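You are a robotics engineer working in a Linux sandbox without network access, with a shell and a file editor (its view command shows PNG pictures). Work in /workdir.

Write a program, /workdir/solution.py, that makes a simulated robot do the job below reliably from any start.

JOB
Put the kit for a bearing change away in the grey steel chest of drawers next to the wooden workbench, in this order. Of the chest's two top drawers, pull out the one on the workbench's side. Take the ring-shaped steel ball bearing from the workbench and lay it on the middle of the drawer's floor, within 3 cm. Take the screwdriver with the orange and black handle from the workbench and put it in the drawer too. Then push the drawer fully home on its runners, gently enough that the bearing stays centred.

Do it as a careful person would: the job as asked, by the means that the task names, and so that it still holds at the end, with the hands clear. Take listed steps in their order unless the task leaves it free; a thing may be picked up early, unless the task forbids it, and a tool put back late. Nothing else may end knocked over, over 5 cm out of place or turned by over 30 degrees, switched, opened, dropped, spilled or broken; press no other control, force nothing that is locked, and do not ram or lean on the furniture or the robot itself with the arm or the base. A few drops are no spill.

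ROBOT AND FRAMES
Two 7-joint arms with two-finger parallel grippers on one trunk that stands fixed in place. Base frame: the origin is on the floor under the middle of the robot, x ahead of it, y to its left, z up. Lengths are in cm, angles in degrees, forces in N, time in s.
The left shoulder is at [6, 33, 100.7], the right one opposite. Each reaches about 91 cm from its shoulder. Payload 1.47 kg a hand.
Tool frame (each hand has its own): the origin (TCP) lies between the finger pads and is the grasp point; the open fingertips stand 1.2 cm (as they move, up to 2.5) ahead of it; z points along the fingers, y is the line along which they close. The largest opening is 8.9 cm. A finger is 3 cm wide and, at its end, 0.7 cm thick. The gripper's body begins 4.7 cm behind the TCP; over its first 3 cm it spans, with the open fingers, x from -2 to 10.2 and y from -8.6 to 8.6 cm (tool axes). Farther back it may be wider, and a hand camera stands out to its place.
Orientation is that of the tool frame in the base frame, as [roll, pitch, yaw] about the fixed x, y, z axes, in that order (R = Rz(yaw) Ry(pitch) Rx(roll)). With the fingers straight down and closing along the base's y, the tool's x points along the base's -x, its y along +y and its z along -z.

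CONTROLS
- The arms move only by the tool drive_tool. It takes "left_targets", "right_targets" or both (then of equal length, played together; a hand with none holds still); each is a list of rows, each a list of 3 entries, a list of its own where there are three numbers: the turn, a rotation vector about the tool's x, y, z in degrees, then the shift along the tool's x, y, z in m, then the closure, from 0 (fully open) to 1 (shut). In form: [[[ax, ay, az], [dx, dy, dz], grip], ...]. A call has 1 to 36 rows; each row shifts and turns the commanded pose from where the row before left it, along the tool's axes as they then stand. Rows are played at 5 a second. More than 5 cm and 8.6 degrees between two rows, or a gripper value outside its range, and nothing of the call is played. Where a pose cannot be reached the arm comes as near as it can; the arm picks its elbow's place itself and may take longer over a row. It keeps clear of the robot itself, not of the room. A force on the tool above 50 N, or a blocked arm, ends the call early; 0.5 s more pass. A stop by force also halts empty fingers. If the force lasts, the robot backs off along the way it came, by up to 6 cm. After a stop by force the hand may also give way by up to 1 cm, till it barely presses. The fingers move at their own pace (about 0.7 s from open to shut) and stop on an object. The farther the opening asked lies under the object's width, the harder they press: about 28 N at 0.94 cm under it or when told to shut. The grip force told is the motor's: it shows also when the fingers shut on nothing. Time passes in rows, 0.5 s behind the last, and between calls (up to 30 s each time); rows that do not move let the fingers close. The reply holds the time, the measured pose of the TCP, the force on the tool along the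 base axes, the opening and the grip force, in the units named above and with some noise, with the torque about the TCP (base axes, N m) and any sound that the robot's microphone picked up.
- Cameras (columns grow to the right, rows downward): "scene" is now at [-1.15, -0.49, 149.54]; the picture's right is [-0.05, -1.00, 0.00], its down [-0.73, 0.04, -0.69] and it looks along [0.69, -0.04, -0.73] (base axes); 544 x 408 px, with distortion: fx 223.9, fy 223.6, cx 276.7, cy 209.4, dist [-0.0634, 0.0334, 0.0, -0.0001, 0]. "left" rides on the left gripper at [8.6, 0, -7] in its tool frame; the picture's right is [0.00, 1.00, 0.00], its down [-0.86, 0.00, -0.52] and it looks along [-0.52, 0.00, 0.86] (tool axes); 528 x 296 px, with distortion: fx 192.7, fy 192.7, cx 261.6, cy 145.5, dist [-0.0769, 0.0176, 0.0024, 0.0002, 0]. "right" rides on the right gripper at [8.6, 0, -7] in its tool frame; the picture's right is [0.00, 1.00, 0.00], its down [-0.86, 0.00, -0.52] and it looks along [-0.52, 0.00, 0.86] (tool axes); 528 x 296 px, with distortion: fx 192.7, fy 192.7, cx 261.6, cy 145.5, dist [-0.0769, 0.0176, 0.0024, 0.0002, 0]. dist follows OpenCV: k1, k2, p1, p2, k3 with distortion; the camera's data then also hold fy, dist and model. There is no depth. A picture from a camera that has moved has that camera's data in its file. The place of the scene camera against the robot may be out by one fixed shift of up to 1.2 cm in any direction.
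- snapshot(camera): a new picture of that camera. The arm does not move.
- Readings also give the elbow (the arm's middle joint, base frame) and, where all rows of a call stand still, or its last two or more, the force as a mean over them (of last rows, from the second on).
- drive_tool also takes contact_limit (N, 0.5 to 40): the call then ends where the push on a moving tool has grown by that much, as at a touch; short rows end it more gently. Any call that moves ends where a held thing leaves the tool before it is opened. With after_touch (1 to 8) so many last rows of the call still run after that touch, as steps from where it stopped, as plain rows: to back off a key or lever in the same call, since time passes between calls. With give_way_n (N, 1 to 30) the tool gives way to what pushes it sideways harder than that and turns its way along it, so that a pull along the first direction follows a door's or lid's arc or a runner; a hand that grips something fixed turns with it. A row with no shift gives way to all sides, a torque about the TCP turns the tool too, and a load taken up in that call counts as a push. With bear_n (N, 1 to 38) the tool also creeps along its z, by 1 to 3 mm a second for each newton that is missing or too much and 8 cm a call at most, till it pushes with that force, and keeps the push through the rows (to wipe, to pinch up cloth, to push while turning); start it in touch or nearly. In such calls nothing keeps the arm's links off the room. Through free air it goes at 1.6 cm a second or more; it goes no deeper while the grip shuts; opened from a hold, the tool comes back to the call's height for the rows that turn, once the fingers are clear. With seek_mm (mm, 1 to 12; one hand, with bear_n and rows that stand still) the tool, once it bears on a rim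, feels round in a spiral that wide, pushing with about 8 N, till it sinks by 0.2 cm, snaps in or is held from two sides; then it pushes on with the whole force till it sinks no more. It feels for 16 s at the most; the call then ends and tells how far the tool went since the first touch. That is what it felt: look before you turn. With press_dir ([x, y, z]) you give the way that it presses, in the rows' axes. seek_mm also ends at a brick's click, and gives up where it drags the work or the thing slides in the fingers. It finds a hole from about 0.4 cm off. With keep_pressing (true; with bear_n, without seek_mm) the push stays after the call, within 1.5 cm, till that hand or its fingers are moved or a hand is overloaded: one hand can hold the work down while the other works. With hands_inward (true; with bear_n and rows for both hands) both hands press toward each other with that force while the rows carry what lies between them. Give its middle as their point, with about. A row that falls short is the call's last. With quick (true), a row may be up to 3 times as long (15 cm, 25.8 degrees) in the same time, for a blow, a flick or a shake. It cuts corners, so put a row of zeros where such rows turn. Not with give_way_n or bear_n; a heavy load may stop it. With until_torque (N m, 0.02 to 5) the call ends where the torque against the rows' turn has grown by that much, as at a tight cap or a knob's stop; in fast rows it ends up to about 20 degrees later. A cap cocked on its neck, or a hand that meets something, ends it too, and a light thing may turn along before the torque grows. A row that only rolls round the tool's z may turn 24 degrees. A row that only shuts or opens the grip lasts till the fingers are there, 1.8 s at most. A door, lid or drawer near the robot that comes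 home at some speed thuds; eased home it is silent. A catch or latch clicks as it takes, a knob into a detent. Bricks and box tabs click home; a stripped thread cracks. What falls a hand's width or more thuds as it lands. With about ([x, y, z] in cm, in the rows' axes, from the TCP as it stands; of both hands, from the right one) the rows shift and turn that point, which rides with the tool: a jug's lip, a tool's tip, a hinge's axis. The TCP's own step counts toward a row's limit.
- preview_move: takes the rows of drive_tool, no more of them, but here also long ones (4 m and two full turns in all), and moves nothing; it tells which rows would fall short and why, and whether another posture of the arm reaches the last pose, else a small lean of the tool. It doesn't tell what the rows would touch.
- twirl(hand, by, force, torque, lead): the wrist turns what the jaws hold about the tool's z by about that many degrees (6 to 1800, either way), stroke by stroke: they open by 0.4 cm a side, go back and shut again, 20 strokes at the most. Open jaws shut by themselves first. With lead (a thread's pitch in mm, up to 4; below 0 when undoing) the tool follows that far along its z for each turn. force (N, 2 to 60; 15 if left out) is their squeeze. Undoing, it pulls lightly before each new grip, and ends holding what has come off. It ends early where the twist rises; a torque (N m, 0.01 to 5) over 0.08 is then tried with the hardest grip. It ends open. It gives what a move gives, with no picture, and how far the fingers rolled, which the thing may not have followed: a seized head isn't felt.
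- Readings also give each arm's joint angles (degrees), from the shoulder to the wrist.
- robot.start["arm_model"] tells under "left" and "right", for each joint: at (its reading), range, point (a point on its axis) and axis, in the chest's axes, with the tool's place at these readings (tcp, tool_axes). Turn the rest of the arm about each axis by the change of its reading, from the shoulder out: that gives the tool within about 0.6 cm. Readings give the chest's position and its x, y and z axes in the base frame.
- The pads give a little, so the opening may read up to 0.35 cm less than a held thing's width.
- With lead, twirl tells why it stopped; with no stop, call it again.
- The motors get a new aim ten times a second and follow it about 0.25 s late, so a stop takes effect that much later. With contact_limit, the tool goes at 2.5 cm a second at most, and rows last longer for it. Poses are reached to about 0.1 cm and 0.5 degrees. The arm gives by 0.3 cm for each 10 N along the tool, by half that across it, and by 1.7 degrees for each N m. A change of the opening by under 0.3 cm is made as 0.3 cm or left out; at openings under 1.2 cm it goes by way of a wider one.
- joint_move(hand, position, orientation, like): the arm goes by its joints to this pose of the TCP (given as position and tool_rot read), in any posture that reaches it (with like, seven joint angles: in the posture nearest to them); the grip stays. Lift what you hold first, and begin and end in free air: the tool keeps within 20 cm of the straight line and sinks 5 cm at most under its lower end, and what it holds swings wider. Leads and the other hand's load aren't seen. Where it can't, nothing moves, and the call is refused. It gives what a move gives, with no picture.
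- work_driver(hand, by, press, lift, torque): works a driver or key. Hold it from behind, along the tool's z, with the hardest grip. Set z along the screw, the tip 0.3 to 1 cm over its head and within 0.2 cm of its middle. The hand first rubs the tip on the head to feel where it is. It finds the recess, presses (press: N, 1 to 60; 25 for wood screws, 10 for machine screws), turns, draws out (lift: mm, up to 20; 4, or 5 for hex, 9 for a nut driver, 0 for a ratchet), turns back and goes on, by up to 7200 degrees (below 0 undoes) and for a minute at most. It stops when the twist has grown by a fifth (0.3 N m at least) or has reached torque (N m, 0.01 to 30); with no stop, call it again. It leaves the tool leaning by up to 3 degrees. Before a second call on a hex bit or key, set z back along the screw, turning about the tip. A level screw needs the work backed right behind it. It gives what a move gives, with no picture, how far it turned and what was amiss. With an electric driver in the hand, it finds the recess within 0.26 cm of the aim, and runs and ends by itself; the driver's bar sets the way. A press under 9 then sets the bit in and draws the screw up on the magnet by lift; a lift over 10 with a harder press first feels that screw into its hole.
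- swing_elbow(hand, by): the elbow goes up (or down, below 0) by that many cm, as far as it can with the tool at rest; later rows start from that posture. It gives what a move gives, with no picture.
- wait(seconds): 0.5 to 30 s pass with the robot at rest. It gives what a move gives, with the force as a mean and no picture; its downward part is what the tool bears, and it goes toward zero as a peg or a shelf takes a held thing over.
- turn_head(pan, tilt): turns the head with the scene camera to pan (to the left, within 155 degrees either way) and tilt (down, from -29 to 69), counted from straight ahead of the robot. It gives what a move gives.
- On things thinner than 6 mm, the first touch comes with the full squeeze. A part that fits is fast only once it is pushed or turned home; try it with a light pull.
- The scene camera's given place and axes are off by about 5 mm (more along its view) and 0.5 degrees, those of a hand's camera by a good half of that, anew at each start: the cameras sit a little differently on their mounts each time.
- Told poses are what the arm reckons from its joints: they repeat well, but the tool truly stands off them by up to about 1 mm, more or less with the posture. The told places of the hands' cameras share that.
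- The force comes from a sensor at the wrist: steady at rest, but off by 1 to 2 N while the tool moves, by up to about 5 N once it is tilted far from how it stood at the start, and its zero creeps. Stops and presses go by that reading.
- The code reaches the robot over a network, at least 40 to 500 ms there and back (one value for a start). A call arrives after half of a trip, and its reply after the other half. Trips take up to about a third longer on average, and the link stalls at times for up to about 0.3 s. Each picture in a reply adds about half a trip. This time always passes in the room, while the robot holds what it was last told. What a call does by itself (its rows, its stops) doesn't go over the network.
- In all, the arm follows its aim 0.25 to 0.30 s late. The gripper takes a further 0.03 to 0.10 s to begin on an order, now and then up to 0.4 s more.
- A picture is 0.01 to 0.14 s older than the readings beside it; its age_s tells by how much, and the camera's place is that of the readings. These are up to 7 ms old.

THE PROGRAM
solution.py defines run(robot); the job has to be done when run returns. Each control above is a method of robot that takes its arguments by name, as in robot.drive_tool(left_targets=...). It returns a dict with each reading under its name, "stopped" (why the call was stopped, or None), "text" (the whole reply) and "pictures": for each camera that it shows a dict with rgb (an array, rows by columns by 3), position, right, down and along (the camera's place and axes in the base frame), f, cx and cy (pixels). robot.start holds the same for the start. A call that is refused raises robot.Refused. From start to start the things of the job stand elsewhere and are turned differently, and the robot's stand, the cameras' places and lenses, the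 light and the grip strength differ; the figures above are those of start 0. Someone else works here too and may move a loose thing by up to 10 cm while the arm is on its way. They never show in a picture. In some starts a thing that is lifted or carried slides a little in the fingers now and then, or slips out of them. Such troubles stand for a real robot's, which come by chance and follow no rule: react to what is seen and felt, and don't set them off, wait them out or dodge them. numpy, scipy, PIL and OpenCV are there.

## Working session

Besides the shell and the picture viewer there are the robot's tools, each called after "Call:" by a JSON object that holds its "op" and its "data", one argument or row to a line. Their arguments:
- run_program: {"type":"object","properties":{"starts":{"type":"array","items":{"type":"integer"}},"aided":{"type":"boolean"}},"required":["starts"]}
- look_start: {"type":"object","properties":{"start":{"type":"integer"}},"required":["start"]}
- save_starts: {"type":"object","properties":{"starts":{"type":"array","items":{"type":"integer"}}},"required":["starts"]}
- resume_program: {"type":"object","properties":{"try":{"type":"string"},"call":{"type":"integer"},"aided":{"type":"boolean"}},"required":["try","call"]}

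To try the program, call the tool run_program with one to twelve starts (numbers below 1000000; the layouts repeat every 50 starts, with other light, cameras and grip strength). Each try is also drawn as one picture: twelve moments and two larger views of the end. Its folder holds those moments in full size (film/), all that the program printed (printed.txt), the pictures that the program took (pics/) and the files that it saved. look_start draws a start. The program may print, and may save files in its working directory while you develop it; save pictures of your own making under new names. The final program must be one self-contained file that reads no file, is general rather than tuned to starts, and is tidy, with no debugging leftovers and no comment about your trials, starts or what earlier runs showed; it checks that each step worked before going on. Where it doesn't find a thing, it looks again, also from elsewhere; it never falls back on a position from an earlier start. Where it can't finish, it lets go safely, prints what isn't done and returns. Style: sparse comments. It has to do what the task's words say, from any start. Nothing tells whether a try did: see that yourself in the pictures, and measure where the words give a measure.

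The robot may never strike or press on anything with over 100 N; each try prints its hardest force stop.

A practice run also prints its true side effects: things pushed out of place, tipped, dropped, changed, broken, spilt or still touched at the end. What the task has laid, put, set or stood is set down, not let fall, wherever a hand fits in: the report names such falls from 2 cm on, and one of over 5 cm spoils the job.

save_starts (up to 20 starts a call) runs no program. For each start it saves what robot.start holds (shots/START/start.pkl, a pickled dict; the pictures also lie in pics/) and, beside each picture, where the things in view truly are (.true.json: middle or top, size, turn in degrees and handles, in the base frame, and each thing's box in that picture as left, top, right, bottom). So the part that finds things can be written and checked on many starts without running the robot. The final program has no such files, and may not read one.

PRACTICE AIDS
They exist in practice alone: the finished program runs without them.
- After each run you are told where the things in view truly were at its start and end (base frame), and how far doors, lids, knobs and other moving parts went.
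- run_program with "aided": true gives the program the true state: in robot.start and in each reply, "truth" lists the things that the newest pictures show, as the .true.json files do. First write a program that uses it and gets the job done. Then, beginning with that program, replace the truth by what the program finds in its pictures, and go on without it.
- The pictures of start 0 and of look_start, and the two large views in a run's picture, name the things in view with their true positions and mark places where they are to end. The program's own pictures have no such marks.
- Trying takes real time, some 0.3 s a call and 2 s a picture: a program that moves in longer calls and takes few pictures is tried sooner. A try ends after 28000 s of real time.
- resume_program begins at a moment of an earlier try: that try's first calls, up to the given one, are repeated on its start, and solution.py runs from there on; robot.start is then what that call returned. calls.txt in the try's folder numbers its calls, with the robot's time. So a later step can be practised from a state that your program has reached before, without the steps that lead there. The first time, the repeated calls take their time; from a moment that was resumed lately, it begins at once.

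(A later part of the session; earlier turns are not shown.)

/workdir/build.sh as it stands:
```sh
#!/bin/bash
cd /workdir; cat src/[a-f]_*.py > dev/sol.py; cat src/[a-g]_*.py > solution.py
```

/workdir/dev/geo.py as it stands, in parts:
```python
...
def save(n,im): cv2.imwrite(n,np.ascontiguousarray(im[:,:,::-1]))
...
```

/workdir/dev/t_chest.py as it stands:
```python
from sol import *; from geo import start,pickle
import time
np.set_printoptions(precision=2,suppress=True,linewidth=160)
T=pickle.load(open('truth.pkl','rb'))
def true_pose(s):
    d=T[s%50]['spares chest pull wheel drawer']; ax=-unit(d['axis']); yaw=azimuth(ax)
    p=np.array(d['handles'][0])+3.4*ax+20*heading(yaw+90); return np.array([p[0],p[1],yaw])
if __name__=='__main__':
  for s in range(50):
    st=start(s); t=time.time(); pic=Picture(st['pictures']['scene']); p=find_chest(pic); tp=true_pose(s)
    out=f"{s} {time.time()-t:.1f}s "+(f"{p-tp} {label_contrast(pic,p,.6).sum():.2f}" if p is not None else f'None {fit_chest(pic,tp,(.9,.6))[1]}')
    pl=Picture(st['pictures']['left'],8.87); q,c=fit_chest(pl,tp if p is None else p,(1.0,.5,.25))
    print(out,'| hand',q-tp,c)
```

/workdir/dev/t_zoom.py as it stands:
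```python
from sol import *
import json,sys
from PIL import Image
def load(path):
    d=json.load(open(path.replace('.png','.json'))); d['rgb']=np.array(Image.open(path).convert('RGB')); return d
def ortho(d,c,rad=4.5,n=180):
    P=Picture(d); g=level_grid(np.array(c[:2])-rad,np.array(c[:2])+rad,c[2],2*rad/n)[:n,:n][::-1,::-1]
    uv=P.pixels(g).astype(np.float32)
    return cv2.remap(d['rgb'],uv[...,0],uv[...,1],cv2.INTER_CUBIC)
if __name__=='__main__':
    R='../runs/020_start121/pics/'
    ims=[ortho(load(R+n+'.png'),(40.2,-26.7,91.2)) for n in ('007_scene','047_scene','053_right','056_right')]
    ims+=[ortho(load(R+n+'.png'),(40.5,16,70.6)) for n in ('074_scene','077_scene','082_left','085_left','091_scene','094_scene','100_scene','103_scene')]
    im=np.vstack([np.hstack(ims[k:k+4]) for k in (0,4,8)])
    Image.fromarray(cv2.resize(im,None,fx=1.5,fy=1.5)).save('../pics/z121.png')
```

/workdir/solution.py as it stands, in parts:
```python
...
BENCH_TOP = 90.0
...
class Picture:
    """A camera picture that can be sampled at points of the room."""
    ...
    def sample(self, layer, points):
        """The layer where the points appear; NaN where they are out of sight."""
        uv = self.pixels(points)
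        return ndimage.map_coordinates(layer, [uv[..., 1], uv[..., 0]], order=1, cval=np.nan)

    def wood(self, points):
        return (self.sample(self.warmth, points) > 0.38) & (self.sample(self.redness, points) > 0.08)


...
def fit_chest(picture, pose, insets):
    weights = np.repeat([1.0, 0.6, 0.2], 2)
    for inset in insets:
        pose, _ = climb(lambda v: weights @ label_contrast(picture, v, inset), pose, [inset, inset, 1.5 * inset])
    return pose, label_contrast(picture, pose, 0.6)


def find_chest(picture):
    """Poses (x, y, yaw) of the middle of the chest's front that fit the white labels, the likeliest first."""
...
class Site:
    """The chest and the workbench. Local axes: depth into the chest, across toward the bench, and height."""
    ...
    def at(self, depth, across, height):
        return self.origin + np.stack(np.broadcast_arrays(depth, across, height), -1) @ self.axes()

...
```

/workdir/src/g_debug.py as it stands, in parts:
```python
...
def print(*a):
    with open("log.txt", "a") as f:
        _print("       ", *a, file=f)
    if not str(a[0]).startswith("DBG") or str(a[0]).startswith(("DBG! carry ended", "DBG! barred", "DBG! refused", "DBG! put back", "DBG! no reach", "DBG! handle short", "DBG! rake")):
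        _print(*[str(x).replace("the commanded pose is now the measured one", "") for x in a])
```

Call:
{"op": "run_program", "data": {
  "starts": [150,151,152,153,155,157,160,162,171,172,176,180]
}}

```text
start 150: the program ran to its end; ended at 214 s after 123 calls; force stops 0; side effects: none; picture: runs/029_start150/film.png
truly, at the start (base frame, cm): spares chest pull wheel drawer middle [64.9, 25.0, 75.2], slid to 0.0 (shut 0.0, open 33.7); ball bearing middle [40.6, -18.0, 90.6], turned 99.0 degrees; cross screwdriver middle [74.6, -31.9, 91.5], turned 144.0 degrees; pull wheel middle [69.0, 36.0, 91.4], turned -90.0 degrees
truly, at the end (base frame, cm): spares chest pull wheel drawer middle [64.9, 25.0, 75.2], slid to -0.0 (shut 0.0, open 33.7); ball bearing middle [73.8, 24.7, 70.0], turned 99.0 degrees; cross screwdriver middle [64.3, 16.6, 70.9], turned -2.0 degrees
truly, parts that move: spares chest pull wheel drawer slides from 0 (shut) to 337 (open) mm: 0 at the start, 0 to 264.9 on the way, -0 at the end; spares chest relay drawer slides from 0 (shut) to 337 (open) mm: 0 at the start, 0 to 0 on the way, 0 at the end; spares chest coding foil reel drawer slides from 0 (shut) to 337 (open) mm: 0 at the start, 0 to 0 on the way, 0 at the end; spares chest seal jaw drawer slides from 0 (shut) to 337 (open) mm: 0 at the start, 0 to 0 on the way, 0 at the end
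Done: the bearing and the screwdriver are in the drawer, and it is shut.

start 151: the program ran to its end; ended at 209 s after 123 calls; force stops 0; side effects: none; picture: runs/029_start151/film.png
truly, at the start (base frame, cm): spares chest pull wheel drawer middle [69.9, 25.0, 75.2], slid to 0.0 (shut 0.0, open 33.7); ball bearing middle [41.8, -10.5, 90.6], turned 122.0 degrees; cross screwdriver middle [58.6, -26.6, 91.5], turned 27.0 degrees
truly, at the end (base frame, cm): spares chest pull wheel drawer middle [69.9, 25.0, 75.2], slid to -0.0 (shut 0.0, open 33.7); ball bearing middle [78.4, 25.3, 70.0], turned 122.0 degrees; cross screwdriver middle [73.5, 17.9, 70.9], turned 3.0 degrees; adjustable spanner middle [47.1, -50.0, 90.8], turned -5.0 degrees
truly, parts that move: spares chest pull wheel drawer slides from 0 (shut) to 337 (open) mm: 0 at the start, 0 to 312.4 on the way, -0 at the end; spares chest relay drawer slides from 0 (shut) to 337 (open) mm: 0 at the start, 0 to 0 on the way, 0 at the end; spares chest coding foil reel drawer slides from 0 (shut) to 337 (open) mm: 0 at the start, 0 to 0 on the way, 0 at the end
Done: the bearing and the screwdriver are in the drawer, and it is shut.

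start 152: the program ran to its end; ended at 267 s after 146 calls; force stops 0; side effects: none; picture: runs/029_start152/film.png
truly, at the start (base frame, cm): spares chest pull wheel drawer middle [69.9, 20.0, 75.2], slid to 0.0 (shut 0.0, open 33.7); ball bearing middle [36.6, -14.1, 90.6], turned -53.0 degrees; cross screwdriver middle [56.2, -26.6, 91.5], turned 7.0 degrees; adjustable spanner middle [55.0, -44.5, 90.8], turned -5.0 degrees
truly, at the end (base frame, cm): spares chest pull wheel drawer middle [69.9, 20.0, 75.2], slid to -0.0 (shut 0.0, open 33.7); ball bearing middle [78.6, 19.7, 70.0], turned -37.0 degrees; cross screwdriver middle [73.8, 12.0, 70.9], turned 0.0 degrees
truly, parts that move: spares chest pull wheel drawer slides from 0 (shut) to 337 (open) mm: 0 at the start, 0 to 313.1 on the way, -0 at the end; spares chest relay drawer slides from 0 (shut) to 337 (open) mm: 0 at the start, 0 to 0 on the way, 0 at the end; spares chest coding foil reel drawer slides from 0 (shut) to 337 (open) mm: 0 at the start, 0 to 0 on the way, 0 at the end; spares chest seal jaw drawer slides from 0 (shut) to 337 (open) mm: 0 at the start, 0 to 0 on the way, 0 at the end
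Done: the bearing and the screwdriver are in the drawer, and it is shut.

start 153: the program ran to its end; ended at 197 s after 110 calls; force stops 0; side effects: none; picture: runs/029_start153/film.png
truly, at the start (base frame, cm): spares chest pull wheel drawer middle [64.9, 30.0, 75.2], slid to 0.0 (shut 0.0, open 33.7); ball bearing middle [31.1, -20.2, 90.6], turned 113.0 degrees; cross screwdriver middle [54.4, -19.9, 91.5], turned 134.0 degrees; pull wheel middle [69.0, 41.0, 91.4], turned -90.0 degrees; pull wheel middle [69.0, 50.0, 91.4], turned -90.0 degrees
truly, at the end (base frame, cm): spares chest pull wheel drawer middle [64.9, 30.0, 75.2], slid to -0.0 (shut 0.0, open 33.7); ball bearing middle [73.1, 30.2, 70.0], turned 174.0 degrees; cross screwdriver middle [64.4, 22.5, 70.9], turned 1.0 degrees; hex key middle [50.0, -60.0, 90.2], turned -70.0 degrees
truly, parts that move: spares chest pull wheel drawer slides from 0 (shut) to 337 (open) mm: 0 at the start, 0 to 261.7 on the way, -0 at the end; spares chest relay drawer slides from 0 (shut) to 337 (open) mm: 0 at the start, 0 to 0 on the way, 0 at the end; spares chest coding foil reel drawer slides from 0 (shut) to 337 (open) mm: 0 at the start, 0 to 0 on the way, 0 at the end; spares chest seal jaw drawer slides from 0 (shut) to 337 (open) mm: 0 at the start, 0 to 0 on the way, 0 at the end
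Done: the bearing and the screwdriver are in the drawer, and it is shut.

start 155: the program ran to its end; ended at 233 s after 124 calls; force stops 0; side effects: none; picture: runs/029_start155/film.png
truly, at the start (base frame, cm): spares chest pull wheel drawer middle [64.9, 25.0, 75.2], slid to 0.0 (shut 0.0, open 33.7); ball bearing middle [58.3, -13.1, 90.6], turned -49.0 degrees; cross screwdriver middle [54.2, -31.8, 91.5], turned -69.0 degrees; pull wheel middle [69.0, 36.0, 91.4], turned -90.0 degrees; pull wheel middle [69.0, 45.0, 91.4], turned -90.0 degrees
truly, at the end (base frame, cm): spares chest pull wheel drawer middle [64.9, 25.0, 75.2], slid to 0.0 (shut 0.0, open 33.7); ball bearing middle [73.5, 25.1, 70.0], turned -54.0 degrees; cross screwdriver middle [64.7, 17.2, 70.9], turned -1.0 degrees
truly, parts that move: spares chest pull wheel drawer slides from 0 (shut) to 337 (open) mm: 0 at the start, 0 to 260.9 on the way, 0 at the end; spares chest relay drawer slides from 0 (shut) to 337 (open) mm: 0 at the start, 0 to 0 on the way, 0 at the end; spares chest coding foil reel drawer slides from 0 (shut) to 337 (open) mm: 0 at the start, 0 to 0 on the way, 0 at the end; spares chest seal jaw drawer slides from 0 (shut) to 337 (open) mm: 0 at the start, 0 to 0 on the way, 0 at the end
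Done: the bearing and the screwdriver are in the drawer, and it is shut.

start 157: the program ran to its end; ended at 388 s after 196 calls; force stops 0; side effects: none; picture: runs/029_start157/film.png
truly, at the start (base frame, cm): spares chest pull wheel drawer middle [69.9, 25.0, 75.2], slid to 0.0 (shut 0.0, open 33.7); ball bearing middle [62.3, -7.3, 90.6], turned 1.0 degrees; cross screwdriver middle [75.5, -22.4, 91.5], turned 137.0 degrees; pull wheel middle [74.0, 36.0, 91.4], turned -90.0 degrees
truly, at the end (base frame, cm): spares chest pull wheel drawer middle [69.9, 25.0, 75.2], slid to -0.0 (shut 0.0, open 33.7); ball bearing middle [78.3, 24.6, 70.0], turned 2.0 degrees; cross screwdriver middle [71.2, 16.7, 70.9], turned 151.0 degrees
truly, parts that move: spares chest pull wheel drawer slides from 0 (shut) to 337 (open) mm: 0 at the start, 0 to 310.7 on the way, -0 at the end; spares chest relay drawer slides from 0 (shut) to 337 (open) mm: 0 at the start, 0 to 0 on the way, 0 at the end; spares chest coding foil reel drawer slides from 0 (shut) to 337 (open) mm: 0 at the start, 0 to 0 on the way, 0 at the end
Done: the bearing and the screwdriver are in the drawer, and it is shut.

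start 160: the program ran to its end; ended at 237 s after 137 calls; force stops 0; side effects: none; picture: runs/029_start160/film.png
truly, at the start (base frame, cm): spares chest pull wheel drawer middle [69.9, 30.0, 75.2], slid to 0.0 (shut 0.0, open 33.7); ball bearing middle [57.7, -3.7, 90.6], turned -153.0 degrees; cross screwdriver middle [69.6, -23.2, 91.5], turned 36.0 degrees
truly, at the end (base frame, cm): spares chest pull wheel drawer middle [69.9, 30.0, 75.2], slid to -0.0 (shut 0.0, open 33.7); ball bearing middle [78.3, 30.3, 70.0], turned -153.0 degrees; cross screwdriver middle [69.5, 22.8, 70.9], turned 1.0 degrees
truly, parts that move: spares chest pull wheel drawer slides from 0 (shut) to 337 (open) mm: 0 at the start, 0 to 275 on the way, -0 at the end; spares chest relay drawer slides from 0 (shut) to 337 (open) mm: 0 at the start, 0 to 0 on the way, 0 at the end; spares chest coding foil reel drawer slides from 0 (shut) to 337 (open) mm: 0 at the start, 0 to 0 on the way, 0 at the end; spares chest seal jaw drawer slides from 0 (shut) to 337 (open) mm: 0 at the start, 0 to 0 on the way, 0 at the end
Done: the bearing and the screwdriver are in the drawer, and it is shut.

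start 162: the program ran to its end; ended at 36 s after 27 calls; force stops 0; side effects: none; picture: runs/029_start162/film.png
truly, at the start (base frame, cm): spares chest pull wheel drawer middle [56.5, 35.3, 75.2], slid to 0.0 (shut 0.0, open 33.7); ball bearing middle [66.5, -22.5, 90.6], turned 132.0 degrees; cross screwdriver middle [75.2, -5.4, 91.5], turned 169.0 degrees; pull wheel middle [51.6, 46.0, 91.4], turned -45.0 degrees; pull wheel middle [45.2, 52.3, 91.4], turned -45.0 degrees
truly, at the end (base frame, cm): spares chest pull wheel drawer middle [56.5, 35.3, 75.2], slid to 0.0 (shut 0.0, open 33.7); ball bearing middle [66.5, -22.5, 90.6], turned 132.0 degrees; cross screwdriver middle [75.2, -5.4, 91.5], turned 169.0 degrees; pull wheel middle [38.9, 58.7, 91.4], turned -45.0 degrees; pull wheel middle [45.2, 52.3, 91.4], turned -45.0 degrees; pull wheel middle [47.4, 61.5, 91.4], turned -45.0 degrees; sample tote middle [48.1, 55.2, 92.0], turned -45.0 degrees
truly, parts that move: spares chest pull wheel drawer slides from 0 (shut) to 337 (open) mm: 0 at the start, 0 to 0 on the way, 0 at the end
Stopped: the chest of drawers next to the workbench was not found. Not done: find the drawer; pull the drawer out; lay the bearing on the middle of its floor; put the screwdriver in; see that both lie in place; push the drawer home.

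start 171: the program ran to its end; ended at 299 s after 175 calls; force stops 0; side effects: none; picture: runs/029_start171/film.png
truly, at the start (base frame, cm): spares chest pull wheel drawer middle [69.9, 25.0, 75.2], slid to 0.0 (shut 0.0, open 33.7); ball bearing middle [40.2, -26.7, 90.6], turned -30.0 degrees; cross screwdriver middle [56.1, -19.7, 91.5], turned 52.0 degrees; pull wheel middle [74.0, 36.0, 91.4], turned -90.0 degrees
truly, at the end (base frame, cm): spares chest pull wheel drawer middle [69.9, 25.0, 75.2], slid to -0.0 (shut 0.0, open 33.7); ball bearing middle [78.2, 24.4, 70.0], turned -42.0 degrees; cross screwdriver middle [73.1, 16.4, 70.9], turned -3.0 degrees
truly, parts that move: spares chest pull wheel drawer slides from 0 (shut) to 337 (open) mm: 0 at the start, 0 to 312.3 on the way, -0 at the end; spares chest relay drawer slides from 0 (shut) to 337 (open) mm: 0 at the start, 0 to 0 on the way, 0 at the end; spares chest coding foil reel drawer slides from 0 (shut) to 337 (open) mm: 0 at the start, 0 to 0 on the way, 0 at the end; spares chest seal jaw drawer slides from 0 (shut) to 337 (open) mm: 0 at the start, 0 to 0 on the way, 0 at the end; spares chest cartridge heater drawer slides from 0 (shut) to 337 (open) mm: 0 at the start, 0 to 0 on the way, 0 at the end
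The ball bearing slipped out of the fingers; looking for it.
The ball bearing slipped out of the fingers; looking for it.
Done: the bearing and the screwdriver are in the drawer, and it is shut.

start 172: the program ran to its end; ended at 245 s after 122 calls; force stops 0; side effects: none; picture: runs/029_start172/film.png
truly, at the start (base frame, cm): spares chest pull wheel drawer middle [84.9, 25.0, 75.2], slid to 0.0 (shut 0.0, open 33.7); ball bearing middle [54.3, -18.8, 90.6], turned 105.0 degrees; cross screwdriver middle [63.1, -28.7, 91.5], turned 180.0 degrees
truly, at the end (base frame, cm): spares chest pull wheel drawer middle [84.9, 25.0, 75.2], slid to 0.0 (shut 0.0, open 33.7); ball bearing middle [93.2, 24.7, 70.0], turned 150.0 degrees; cross screwdriver middle [88.8, 17.1, 70.9], turned 2.0 degrees
truly, parts that move: spares chest pull wheel drawer slides from 0 (shut) to 337 (open) mm: 0 at the start, 0 to 311.2 on the way, 0 at the end; spares chest relay drawer slides from 0 (shut) to 337 (open) mm: 0 at the start, 0 to 0 on the way, 0 at the end; spares chest coding foil reel drawer slides from 0 (shut) to 337 (open) mm: 0 at the start, 0 to 0 on the way, 0 at the end
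Done: the bearing and the screwdriver are in the drawer, and it is shut.

start 176: the program ran to its end; ended at 234 s after 118 calls; force stops 0; side effects: none; picture: runs/029_start176/film.png
truly, at the start (base frame, cm): spares chest pull wheel drawer middle [69.9, 25.0, 75.2], slid to 0.0 (shut 0.0, open 33.7); ball bearing middle [57.2, -17.5, 90.6], turned -27.0 degrees; cross screwdriver middle [74.0, -21.3, 91.5], turned -133.0 degrees; pull wheel middle [74.0, 36.0, 91.4], turned -90.0 degrees
truly, at the end (base frame, cm): spares chest pull wheel drawer middle [69.9, 25.0, 75.2], slid to -0.0 (shut 0.0, open 33.7); ball bearing middle [78.6, 24.6, 70.0], turned -26.0 degrees; cross screwdriver middle [69.7, 17.1, 70.9], turned 178.0 degrees
truly, parts that move: spares chest pull wheel drawer slides from 0 (shut) to 337 (open) mm: 0 at the start, 0 to 311.7 on the way, -0 at the end; spares chest relay drawer slides from 0 (shut) to 337 (open) mm: 0 at the start, 0 to 0 on the way, 0 at the end; spares chest coding foil reel drawer slides from 0 (shut) to 337 (open) mm: 0 at the start, 0 to 0 on the way, 0 at the end
Done: the bearing and the screwdriver are in the drawer, and it is shut.

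start 180: the program ran to its end; ended at 201 s after 115 calls; force stops 0; side effects: none; picture: runs/029_start180/film.png
truly, at the start (base frame, cm): spares chest pull wheel drawer middle [64.9, 30.0, 75.2], slid to 0.0 (shut 0.0, open 33.7); ball bearing middle [52.3, -8.5, 90.6], turned 28.0 degrees; cross screwdriver middle [68.5, -6.6, 91.5], turned 23.0 degrees
truly, at the end (base frame, cm): spares chest pull wheel drawer middle [64.9, 30.0, 75.2], slid to 0.0 (shut 0.0, open 33.7); ball bearing middle [73.2, 29.9, 70.0], turned 27.0 degrees; cross screwdriver middle [64.2, 22.1, 70.9], turned 1.0 degrees; hex key middle [50.0, -60.0, 90.2], turned -70.0 degrees
truly, parts that move: spares chest pull wheel drawer slides from 0 (shut) to 337 (open) mm: 0 at the start, 0 to 263 on the way, 0 at the end; spares chest relay drawer slides from 0 (shut) to 337 (open) mm: 0 at the start, 0 to 0 on the way, 0 at the end; spares chest coding foil reel drawer slides from 0 (shut) to 337 (open) mm: 0 at the start, 0 to 0 on the way, 0 at the end; spares chest seal jaw drawer slides from 0 (shut) to 337 (open) mm: 0 at the start, 0 to 0 on the way, 0 at the end
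Done: the bearing and the screwdriver are in the drawer, and it is shut.
```

```bash
cd /workdir/dev && export OMP_NUM_THREADS=1 OPENBLAS_NUM_THREADS=1 && ./../build.sh && cp final_v1.py ../solution.py && cat > t_162.py <<'E'
from t_zoom import *
from t_chest import true_pose
import glob
np.set_printoptions(precision=2,suppress=True,linewidth=200)
print('true',true_pose(12))
ims=[]
for p in sorted(glob.glob('../runs/029_start162/pics/*scene.png')):
    d=load(p); P=Picture(d); F=find_chest(P); ims.append(d['rgb'])
    tp,tc=fit_chest(P,np.array(true_pose(12),float),(0.9,0.6))
    site=Site(tp,-1); depth, across = np.meshgrid(np.arange(-45, 45, 0.5), np.arange(0, 70, 0.5), indexing="ij")
    pts=site.at(depth,across,BENCH_TOP); w=P.wood(pts)
    print(p[-13:],[f for f in F],'| at truth',tp,tc,'wood',round(w[:,80:].mean(),2),'warm',np.nanpercentile(P.sample(P.warmth,pts[100:,90:]),[10,50,90]),'red',np.nanpercentile(P.sample(P.redness,pts[100:,90:]),[10,50,90]))
ims+=[0*ims[0]]*(-len(ims)%3)
Image.fromarray(np.vstack([np.hstack(ims[k:k+3]) for k in range(0,len(ims),3)])).save('../pics/z162.png')
E
python3 t_162.py
```

```text
true [31.66 38.75 45.  ]
000_scene.png [array([32.82, 39.43, 45.43]), array([61.98, 11.29, 46.58])] | at truth [32.82 39.43 45.42] [ 0.37  0.45  0.16  0.42 -0.02  0.34] wood 0.03 warm [-0.21  0.29  0.32] red [-0.13  0.1   0.13]
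011_scene.png [array([32.77, 39.43, 45.53]), array([61.72, 10.9 , 45.28])] | at truth [32.78 39.43 45.53] [ 0.35  0.46  0.19  0.42 -0.02  0.38] wood 0.07 warm [0.27 0.31 0.34] red [0.1  0.12 0.14]
014_scene.png [array([32.88, 39.42, 45.22]), array([61.72, 10.81, 45.23])] | at truth [32.88 39.42 45.22] [0.   0.48 0.   0.45 0.   0.42] wood 0.07 warm [0.27 0.31 0.34] red [0.1  0.11 0.14]
017_scene.png [array([32.75, 39.57, 45.34]), array([61.41, 10.84, 44.53])] | at truth [32.75 39.57 45.34] [ 0.43  0.44  0.15  0.42 -0.01  0.34] wood 0.06 warm [0.27 0.31 0.34] red [0.1  0.11 0.13]
020_scene.png [array([32.95, 39.61, 45.38]), array([61.76, 11.01, 45.04])] | at truth [32.94 39.61 45.38] [ 0.27  0.49  0.17  0.43 -0.    0.39] wood 0.05 warm [0.05 0.31 0.35] red [-0.01  0.11  0.13]
023_scene.png [array([61.82, 10.8 , 45.6 ]), array([32.76, 39.24, 45.61])] | at truth [32.76 39.24 45.61] [0.   0.38 0.   0.47 0.   0.45] wood 0.06 warm [0.26 0.31 0.34] red [0.1  0.12 0.14]
026_scene.png [array([32.64, 39.52, 45.12]), array([61.76, 11.11, 46.2 ])] | at truth [32.64 39.52 45.12] [ 0.39  0.46  0.09  0.43 -0.01  0.44] wood 0.01 warm [0.26 0.3  0.33] red [0.09 0.11 0.13]
029_scene.png [array([61.56, 10.74, 45.17]), array([32.71, 39.37, 45.29])] | at truth [32.71 39.36 45.3 ] [0.   0.47 0.   0.43 0.   0.4 ] wood 0.08 warm [0.28 0.32 0.35] red [0.1  0.12 0.14]
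```

View /workdir/pics/z162.png

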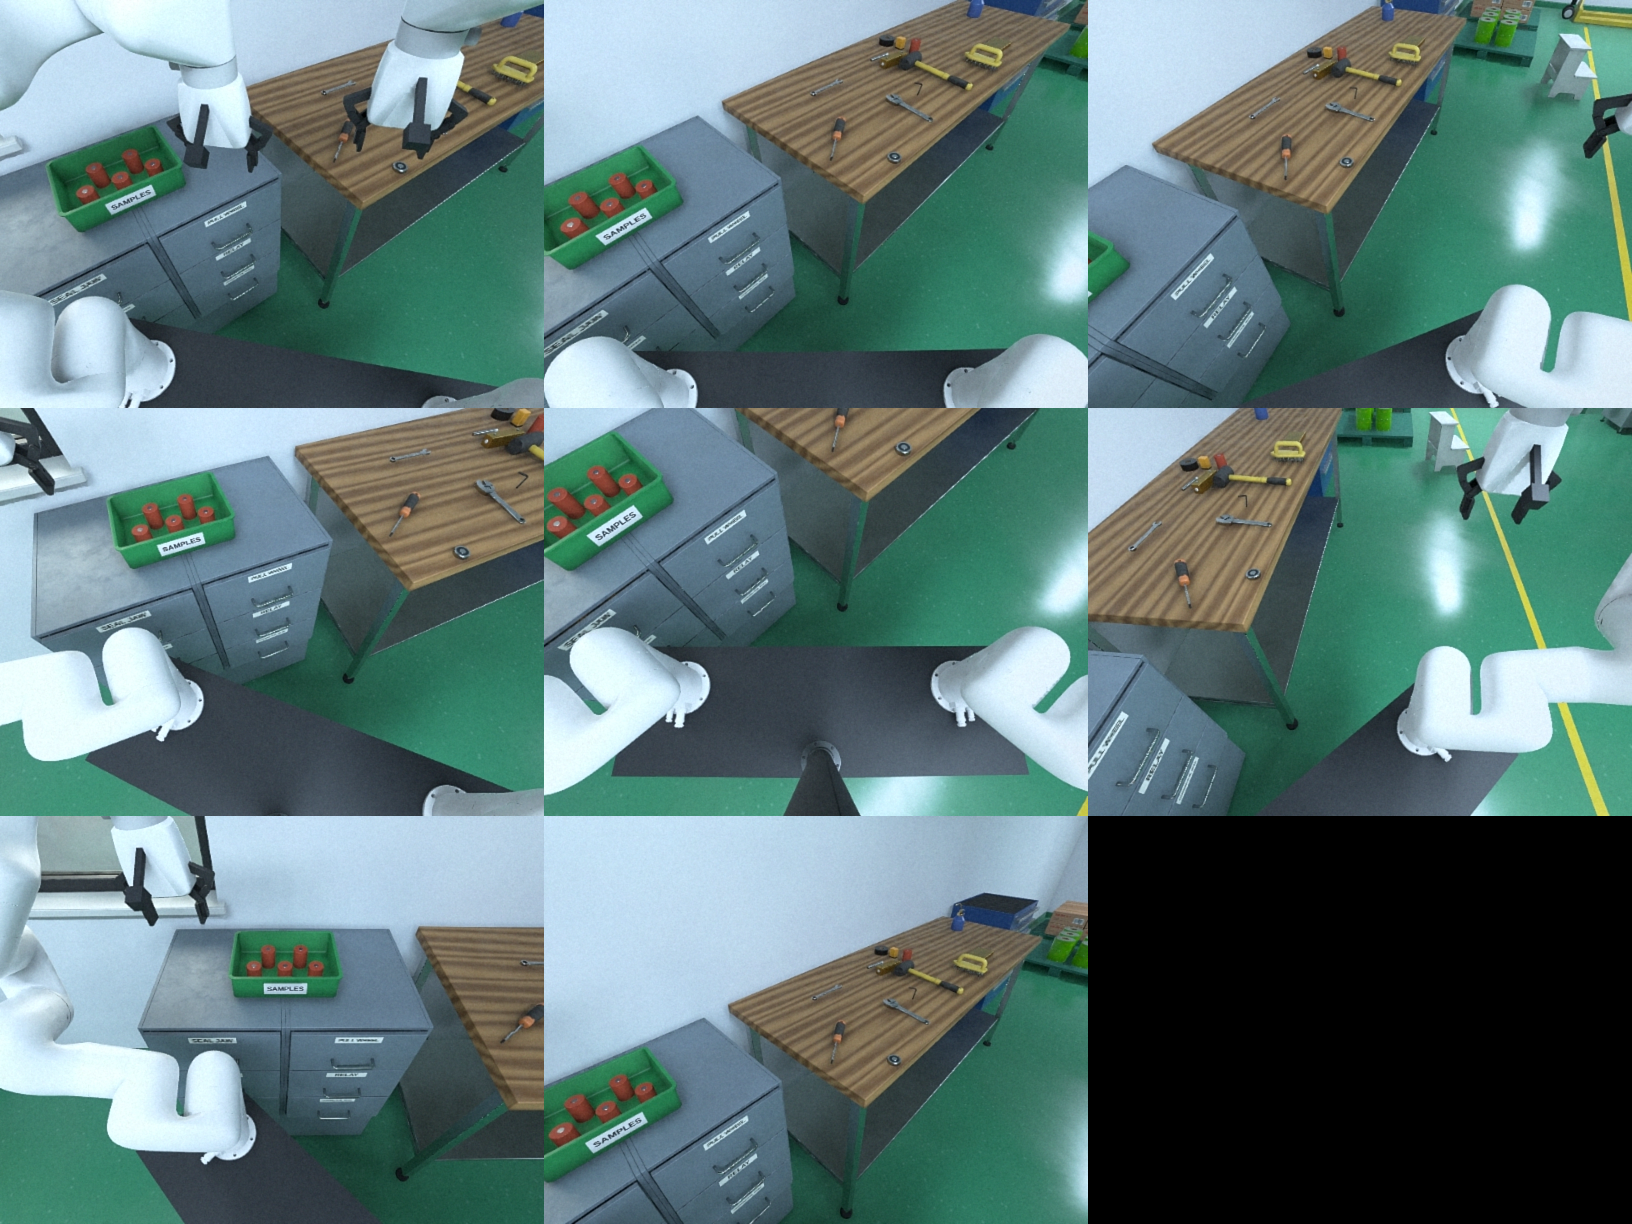

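```bash
cd /workdir && wc -l src/*.py && cat src/c_vision.py
```

```text
  107 src/a_head.py
  118 src/b_arm.py
  283 src/c_vision.py
  171 src/d_site.py
  203 src/e_plan.py
  699 src/f_job.py
   36 src/g_debug.py
 1617 total
# ---------------------------------------------------------------- vision

class Picture:
    """A camera picture that can be sampled at points of the room."""

    def __init__(self, data, opening=None):
        self.eye = np.array(data["position"], float)
        self.axes = np.array([data["right"], data["down"], data["along"]], float)
        self.focal = np.array([data["f"], data.get("fy", data["f"])])
        self.centre = np.array([data["cx"], data["cy"]])
        self.distortion = data.get("dist", np.zeros(5))
        rgb = cv2.GaussianBlur(np.asarray(data["rgb"], np.float32), (0, 0), 0.5)
        red, green, blue = np.moveaxis(np.log(rgb + 12), -1, 0)
        self.light = np.log(rgb.mean(-1) + 12)
        self.warmth = red - blue
        self.redness = red - green
        self.orange = np.maximum(self.redness + 0.5 * self.warmth, -0.15)
        if opening is not None:
            self.hide_fingers(opening)

    def hide_fingers(self, opening):
        rows, columns = np.indices(self.light.shape)
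        across, down = (columns - self.centre[0]) / self.focal[0], (rows - self.centre[1]) / self.focal[1]
        hidden = (down > 0.62) | ((down > 0.08) & (np.abs(across) > (opening / 2 - 0.4) / 13)
                                  & (np.abs(across) < opening / 26 + 1.8 * down))
        for layer in (self.light, self.warmth, self.redness, self.orange):
            layer[hidden] = np.nan

    def pixels(self, points):
        c = (points - self.eye) @ self.axes.T
        x, y = (c[..., k] / np.maximum(c[..., 2], 1e-3) for k in (0, 1))
        k1, k2, p1, p2, k3 = self.distortion
        r2 = np.minimum(x * x + y * y, 4)
        gain = 1 + r2 * (k1 + r2 * (k2 + r2 * k3))
        u = x * gain + 2 * p1 * x * y + p2 * (r2 + 2 * x * x)
        v = y * gain + p1 * (r2 + 2 * y * y) + 2 * p2 * x * y
        return np.where((c[..., 2:] > 1) & (r2[..., None] < 4), np.stack([u, v], -1) * self.focal + self.centre, -9)

    def sample(self, layer, points):
        """The layer where the points appear; NaN where they are out of sight."""
        uv = self.pixels(points)
        return ndimage.map_coordinates(layer, [uv[..., 1], uv[..., 0]], order=1, cval=np.nan)

    def wood(self, points):
        return (self.sample(self.warmth, points) > 0.38) & (self.sample(self.redness, points) > 0.08)


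def level_grid(low, high, z, step):
    x, y = np.meshgrid(np.arange(low[0], high[0], step), np.arange(low[1], high[1], step), indexing="ij")
    return np.stack([x, y, np.full_like(x, z)], -1)


def climb(score, start, steps):
    """The nearest maximum of score."""
    start = np.asarray(start, float)
    simplex = np.vstack([start, start + np.diag(steps)])
    top = minimize(lambda v: -score(v), start, method="Nelder-Mead",
                   options={"initial_simplex": simplex, "xatol": 0.01, "fatol": 1e-5})
    return top.x, -top.fun


def label_contrast(picture, pose, inset):
    """How much brighter each drawer label is than its surround, for a chest front at (x, y, yaw)."""
    along = np.linspace(-0.45, 0.45, 14) * LABEL_LENGTH
    sides = [(a, s * LABEL_WIDTH / 2, 0, s) for a in along for s in (1, -1)]
    ends = [(s * LABEL_LENGTH / 2, h, s, 0) for h in np.linspace(-0.8, 0.8, 5) for s in (1, -1)]
    rim = np.array(sides + ends)
    middles = np.array([(side * COLUMN_PITCH / 2, z) for z in LABEL_HEIGHTS for side in (1, -1)])
    face = np.array([heading(pose[2] + 90), UP])
    inner, outer = (picture.sample(picture.light, [pose[0], pose[1], 0]
                                   + (middles[:, None] + rim[:, :2] + s * inset * rim[:, 2:]) @ face) for s in (-1, 1))
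    return np.clip(np.nan_to_num(inner - outer), -0.3, 0.8).mean(1)


def fit_chest(picture, pose, insets):
    weights = np.repeat([1.0, 0.6, 0.2], 2)
    for inset in insets:
        pose, _ = climb(lambda v: weights @ label_contrast(picture, v, inset), pose, [inset, inset, 1.5 * inset])
    return pose, label_contrast(picture, pose, 0.6)


def find_chest(picture):
    """Poses (x, y, yaw) of the middle of the chest's front that fit the white labels, the likeliest first."""
    grid = level_grid((15, -100), (125, 100), 0, 0.5)
    stripes = np.zeros(grid.shape[:2], np.float32)
    for z, weight in zip(LABEL_HEIGHTS, (1.0, 0.6, 0.4)):
        above, high, low, below = (picture.sample(picture.light, grid + (z + dz) * UP) for dz in (2.3, 0.6, -0.6, -2.3))
        stripes += weight * np.clip(np.nan_to_num((high + low) / 2 - np.maximum(above, below)), 0, 0.4)
    line = np.arange(-36, 36.1, 0.5)
    on_label = np.abs(np.abs(line) - COLUMN_PITCH / 2) < LABEL_LENGTH / 2
    pattern = np.where(on_label, 1 / on_label.sum(), -1 / (~on_label).sum())
    guesses = []
    for yaw in np.arange(-80, 81, 2.0):
        kernel = np.zeros((147, 147), np.float32)
        cells = np.round(73 + 2 * line[:, None] * heading(yaw + 90)[:2]).astype(int)
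        np.add.at(kernel, tuple(cells.T), pattern)
        match = cv2.filter2D(stripes, -1, kernel, borderType=cv2.BORDER_CONSTANT)
        peak = np.unravel_index(match.argmax(), match.shape)
        guesses.append((match[peak], (*grid[peak][:2], yaw)))
    guess = fit_chest(picture, max(guesses)[1], (0.9, 0.6))[0]
    column = np.array([*COLUMN_PITCH * heading(guess[2] + 90)[:2], 0])
    fits = [fit_chest(picture, guess + k * column, (0.6,)) for k in (0, 1, -1)]
    return [pose for pose, contrast in sorted(fits, key=lambda fit: -fit[1].sum())
            if contrast[:2].max() > 0.15 and contrast.sum() > 0.6]


def refine_chest(picture, pose, column):
    """The chest's pose from a near view, given a rough one, truest for this column; None if the labels don't fit."""
    shifts = [pose + [*(a * heading(pose[2]) + b * heading(pose[2] + 90))[:2], 0]
              for a in np.arange(-4.5, 4.6, 0.5) for b in np.arange(-3, 3.1, 1.0)]
    start = max(shifts, key=lambda v: label_contrast(picture, v, 0.7)[:4].sum())
    pose, contrast = fit_chest(picture, start, (0.6, 0.25))
    if contrast[:2].max() < 0.15 or contrast[2:4].max() < 0.1:
        return None
    shifts = [pose + [*b * heading(pose[2] + 90)[:2], 0] for b in np.arange(-2, 2.01, 0.05)]
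    return max(shifts, key=lambda v: label_contrast(picture, v, 0.4)[column:4:2].sum())


# `place` lies on the surface, under the ring or the handle. An upright ring stands on its edge, facing `yaw`.
Sighting = namedtuple("Sighting", "place yaw score upright", defaults=[False])


def peaks(values, window, count):
    values = np.nan_to_num(values, nan=-9)
    found = np.argwhere((values == ndimage.maximum_filter(values, window)) & (values > 0))
    return [tuple(i) for i in found[np.argsort(-values[tuple(found.T)])[:count]]]


SPOKES = heading(np.arange(0, 360, 30.0))


def bearing_face(places, yaw, radius):
    """A circle on the bearing's top face or, with a yaw, on the face of one that stands on its edge."""
    if yaw is None:
        return places[..., None, :] + BEARING_HEIGHT * UP + radius * SPOKES
    middles = places + BEARING_DIAMETER / 2 * UP + BEARING_HEIGHT / 2 * heading(yaw)
    return middles[..., None, :] + radius * SPOKES[:, :2] @ np.array([heading(yaw + 90), UP])


def bearing_contrast(picture, places, yaw):
    """How much lighter the hub and the rim are than the seal between them, along each spoke."""
    hub, seal, rim = (picture.sample(picture.light, bearing_face(places, yaw, r)) for r in (0.45, 1.18, 1.83))
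    return np.nan_to_num(hub - seal), np.nan_to_num(rim - seal)


def bearing_match(picture, places, yaw=None):
    """One face shows a light hub in the dark seal, the other is dark all over; both have a light rim."""
    hub, rim = bearing_contrast(picture, places, yaw)
    with_hub = np.sort(np.minimum(hub, 2 * rim + 0.1), -1)[..., 1:5].mean(-1)
    plain = np.sort(rim, -1)[..., :4].mean(-1) - np.abs(hub).mean(-1)
    if yaw is None:  # from close above, the polished hub mirrors the dark gripper
        with_hub = with_hub + 0.12 * (np.linalg.norm(places - picture.eye, axis=-1) < 25)
    return np.maximum(with_hub, plain + 0.03)


def flat_bearings(picture, grid, inside):
    def centring(v):
        hub, rim = bearing_contrast(picture, np.array([*v, height]), None)
        return np.clip(hub, 0, 1).mean() + np.minimum(rim, 1).mean() - hub.std()

    height = grid[0, 0, 2]
    match = np.zeros(inside.shape)
    match[inside] = bearing_match(picture, grid[inside])
    places = [np.array([*climb(centring, grid[peak][:2], [0.15, 0.15])[0], height]) for peak in peaks(match, 9, 6)]
    return [Sighting(place, 0.0, float(bearing_match(picture, place))) for place in places]


def upright_bearings(picture, grid, inside):
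    height, step = grid[0, 0, 2], grid[1, 0, 0] - grid[0, 0, 0]
    light = np.nan_to_num(picture.sample(picture.light, grid + BEARING_DIAMETER / 2 * UP))
    dark = ndimage.gaussian_filter(ndimage.grey_closing(light, size=int(4 / step)) - light, 0.6 / step)
    around = level_grid((-1.2, -1.2), (1.3, 1.3), 0, 0.2).reshape(-1, 3)
    found = []
    for peak in peaks(dark * inside, int(3 / step), 3):
        places, yaws = grid[peak] + around, azimuth(picture.eye - grid[peak]) + np.arange(-70, 71, 10)
        match = np.array([bearing_match(picture, places, yaw) for yaw in yaws])
        j, k = np.unravel_index(match.argmax(), match.shape)
        pose, score = climb(lambda v: bearing_match(picture, np.array([*v[:2], height]), v[2]),
                            [*places[k][:2], yaws[j]], [0.1, 0.1, 5])
        found.append(Sighting(np.array([*pose[:2], height]), pose[2], score, True))
    return found


def is_bearing(picture, sighting):
    yaw = sighting.yaw if sighting.upright else None
    face = np.array([bearing_face(sighting.place, yaw, r) for r in (0.4, 1.1, 1.6)])
    around = sighting.place + 3.6 * SPOKES
    on_wood = picture.wood(around).mean() > 0.5
    if sighting.score < 0.2 or (sighting.upright and not on_wood and sighting.place[2] != FLOOR_HEIGHT):
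        return False
    limit = np.nanmedian(picture.sample(picture.warmth, around)) - 0.25 if on_wood else 0.35
    return np.nan_to_num(picture.sample(picture.warmth, face), nan=1).mean() < limit


def find_bearing(picture, grid, inside):
    flat, upright = (best(s for s in find(picture, grid, inside) if is_bearing(picture, s))
                     for find in (flat_bearings, upright_bearings))
    # Seen at a slant the two look alike, so it takes a clear lead for the bearing to count as upright.
    if flat and upright and np.linalg.norm(flat.place - upright.place) < 3 and upright.score > flat.score + 0.28:
        return upright
    return flat or upright


def driver_template():
    """Points (along, across, toward the eye) on and beside a screwdriver, and the part that each belongs to."""
    points = []
    for s in np.arange(-4.2, 5.9, 0.4):
        radius = np.interp(s, [-4.4, -3.2, 1.0, 3.2, 5.8], [1.3, 1.6, 1.6, 1.25, 1.25])
        part = "grip" if -3.0 < s < 3.2 else "orange"
        points += [(s, k * radius, radius * np.sqrt(1 - k * k), part) for k in np.linspace(-0.85, 0.85, 7)]
        points += [(s, side * (radius + gap), 0, "ground") for side in (1, -1) for gap in (0.3, 0.8)]
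    for s in np.arange(7.4, 14.1, 0.4):
        points += [(s, t, 0, "shaft") for t in (-0.12, 0.12)] + [(s, t, 0, "ground") for t in (-1, -0.6, 0.6, 1)]
    parts = np.array([[p[3] == name for name in ("ground", "orange", "grip", "shaft")] for p in points], float)
    return np.array([p[:3] for p in points]), parts


DRIVER_POINTS, DRIVER_PARTS = driver_template()


def driver_match(picture, poses, height, with_shaft=True):
    """The share of the picture's variation that a screwdriver at (x, y, yaw) explains, less for wrong colours."""
    used = with_shaft | (DRIVER_POINTS[:, 0] < 7)
    parts = DRIVER_PARTS[used]
    along = heading(poses[..., 2])
    middle = np.concatenate([poses[..., :2], np.full(poses.shape[:-1] + (1,), height + HANDLE_DIAMETER / 2)], -1)
    across = unit(np.cross(along, picture.eye - middle))
    points = middle[..., None, :] + DRIVER_POINTS[used] @ np.stack([along, across, np.cross(across, along)], -2)
    colour, light = picture.sample(picture.orange, points), picture.sample(picture.light, points)
    seen = np.isfinite(colour)
    counts = seen @ parts + 1e-6
    explained, total, means = 0, 1e-2, []
    for values in (np.nan_to_num(colour), 0.4 * np.nan_to_num(light)):
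        mean = values.sum(-1, keepdims=True) / counts.sum(-1, keepdims=True)
        means.append(values @ parts / counts)
        explained += np.sum(counts * (means[-1] - mean) ** 2, -1)
        total += np.sum(seen * (values - mean) ** 2, -1)
    (ground, orange, grip, shaft), (ground_light, orange_light, grip_light, _) = (np.moveaxis(m, -1, 0) for m in means)
    # In glare the orange pales to the colour of the wood, but is then the lighter of the two.
    faults = [0.06 - (orange - ground) - np.maximum(orange_light - ground_light, 0),
              0.24 - (orange - grip), 0.04 - (orange_light - grip_light),
              np.clip(orange - ground + 0.06, 0.28, 0.35) - (orange - shaft), (height == BENCH_TOP) * (0.2 - ground),
              ((0.4, 0.78, 0.6) - counts[..., :3] / parts[:, :3].sum(0)).max(-1)]
    return explained / total * (0.7 + 0.3 * seen.mean(-1)) - 4 * np.maximum(faults, 0).sum(0)


def best_poses(picture, tries, height, with_shaft):
    """The best of each row of poses, the likeliest first."""
    values = driver_match(picture, tries, height, with_shaft)
    return tries[np.arange(len(tries)), values.argmax(1)][np.argsort(-values.max(1))]


def find_screwdriver(picture, grid, inside):
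    """Fits the handle to orange and to dark spots, then the whole tool to the best of these, either way round."""
    height, step = grid[0, 0, 2], grid[1, 0, 0] - grid[0, 0, 0]
    colour, light = (ndimage.gaussian_filter(np.nan_to_num(picture.sample(layer, grid + 2.3 * UP)), 0.4 / step)
                     for layer in (picture.orange, picture.light))
    ends = ndimage.white_tophat(colour, int(5 / step))
    grips = ndimage.gaussian_filter(ndimage.black_tophat(colour + 0.5 * light, int(5 / step)), 1 / step)
    yaws = np.arange(0, 360, 10.0)
    tries = [np.column_stack([(grid[peak] - offset * heading(half))[:, :2], half])
             for cue, offsets in ((ends, (4.6, -3.8)), (grips, (-1.2, 1.2)))
             for peak in peaks(cue * inside, int(3 / step), 10) for offset in offsets for half in np.split(yaws, 2)]
    if not tries:
        return None
    poses = best_poses(picture, np.array(tries), height, False)
    for size, count in ((0.7, 40), (0.5, 25), (0.3, 16), (0.2, 10)):
        around = size * np.array(list(product((-1, 0, 1), (-1, 0, 1), (-10, 0, 10))))
        poses = best_poses(picture, poses[:count, None] + around, height, False)
    turns = np.arange(-12, 12.1, 1.0)[:, None] * [0, 0, 1]
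    poses = best_poses(picture, np.vstack([poses, poses + [0, 0, 180]])[:, None] + turns, height, True)
    fits = [climb(lambda v: driver_match(picture, v, height), pose, [0.3, 0.3, 2]) for pose in poses[:4]]
    return best(Sighting(np.array([*pose[:2], height]), wrap(pose[2]), score) for pose, score in fits if score > 0.55)


def label_travel(picture, site):
    """How far the drawer's label stands out from the chest, or None if it isn't seen."""
    travels = np.arange(-3, TRAVEL + 3, 0.1)
    front = site.pose()
    contrast = [label_contrast(picture, front - [*t * site.inward[:2], 0], 0.5)[site.column] for t in travels]
    return travels[np.argmax(contrast)] if max(contrast) > 0.15 else None
```

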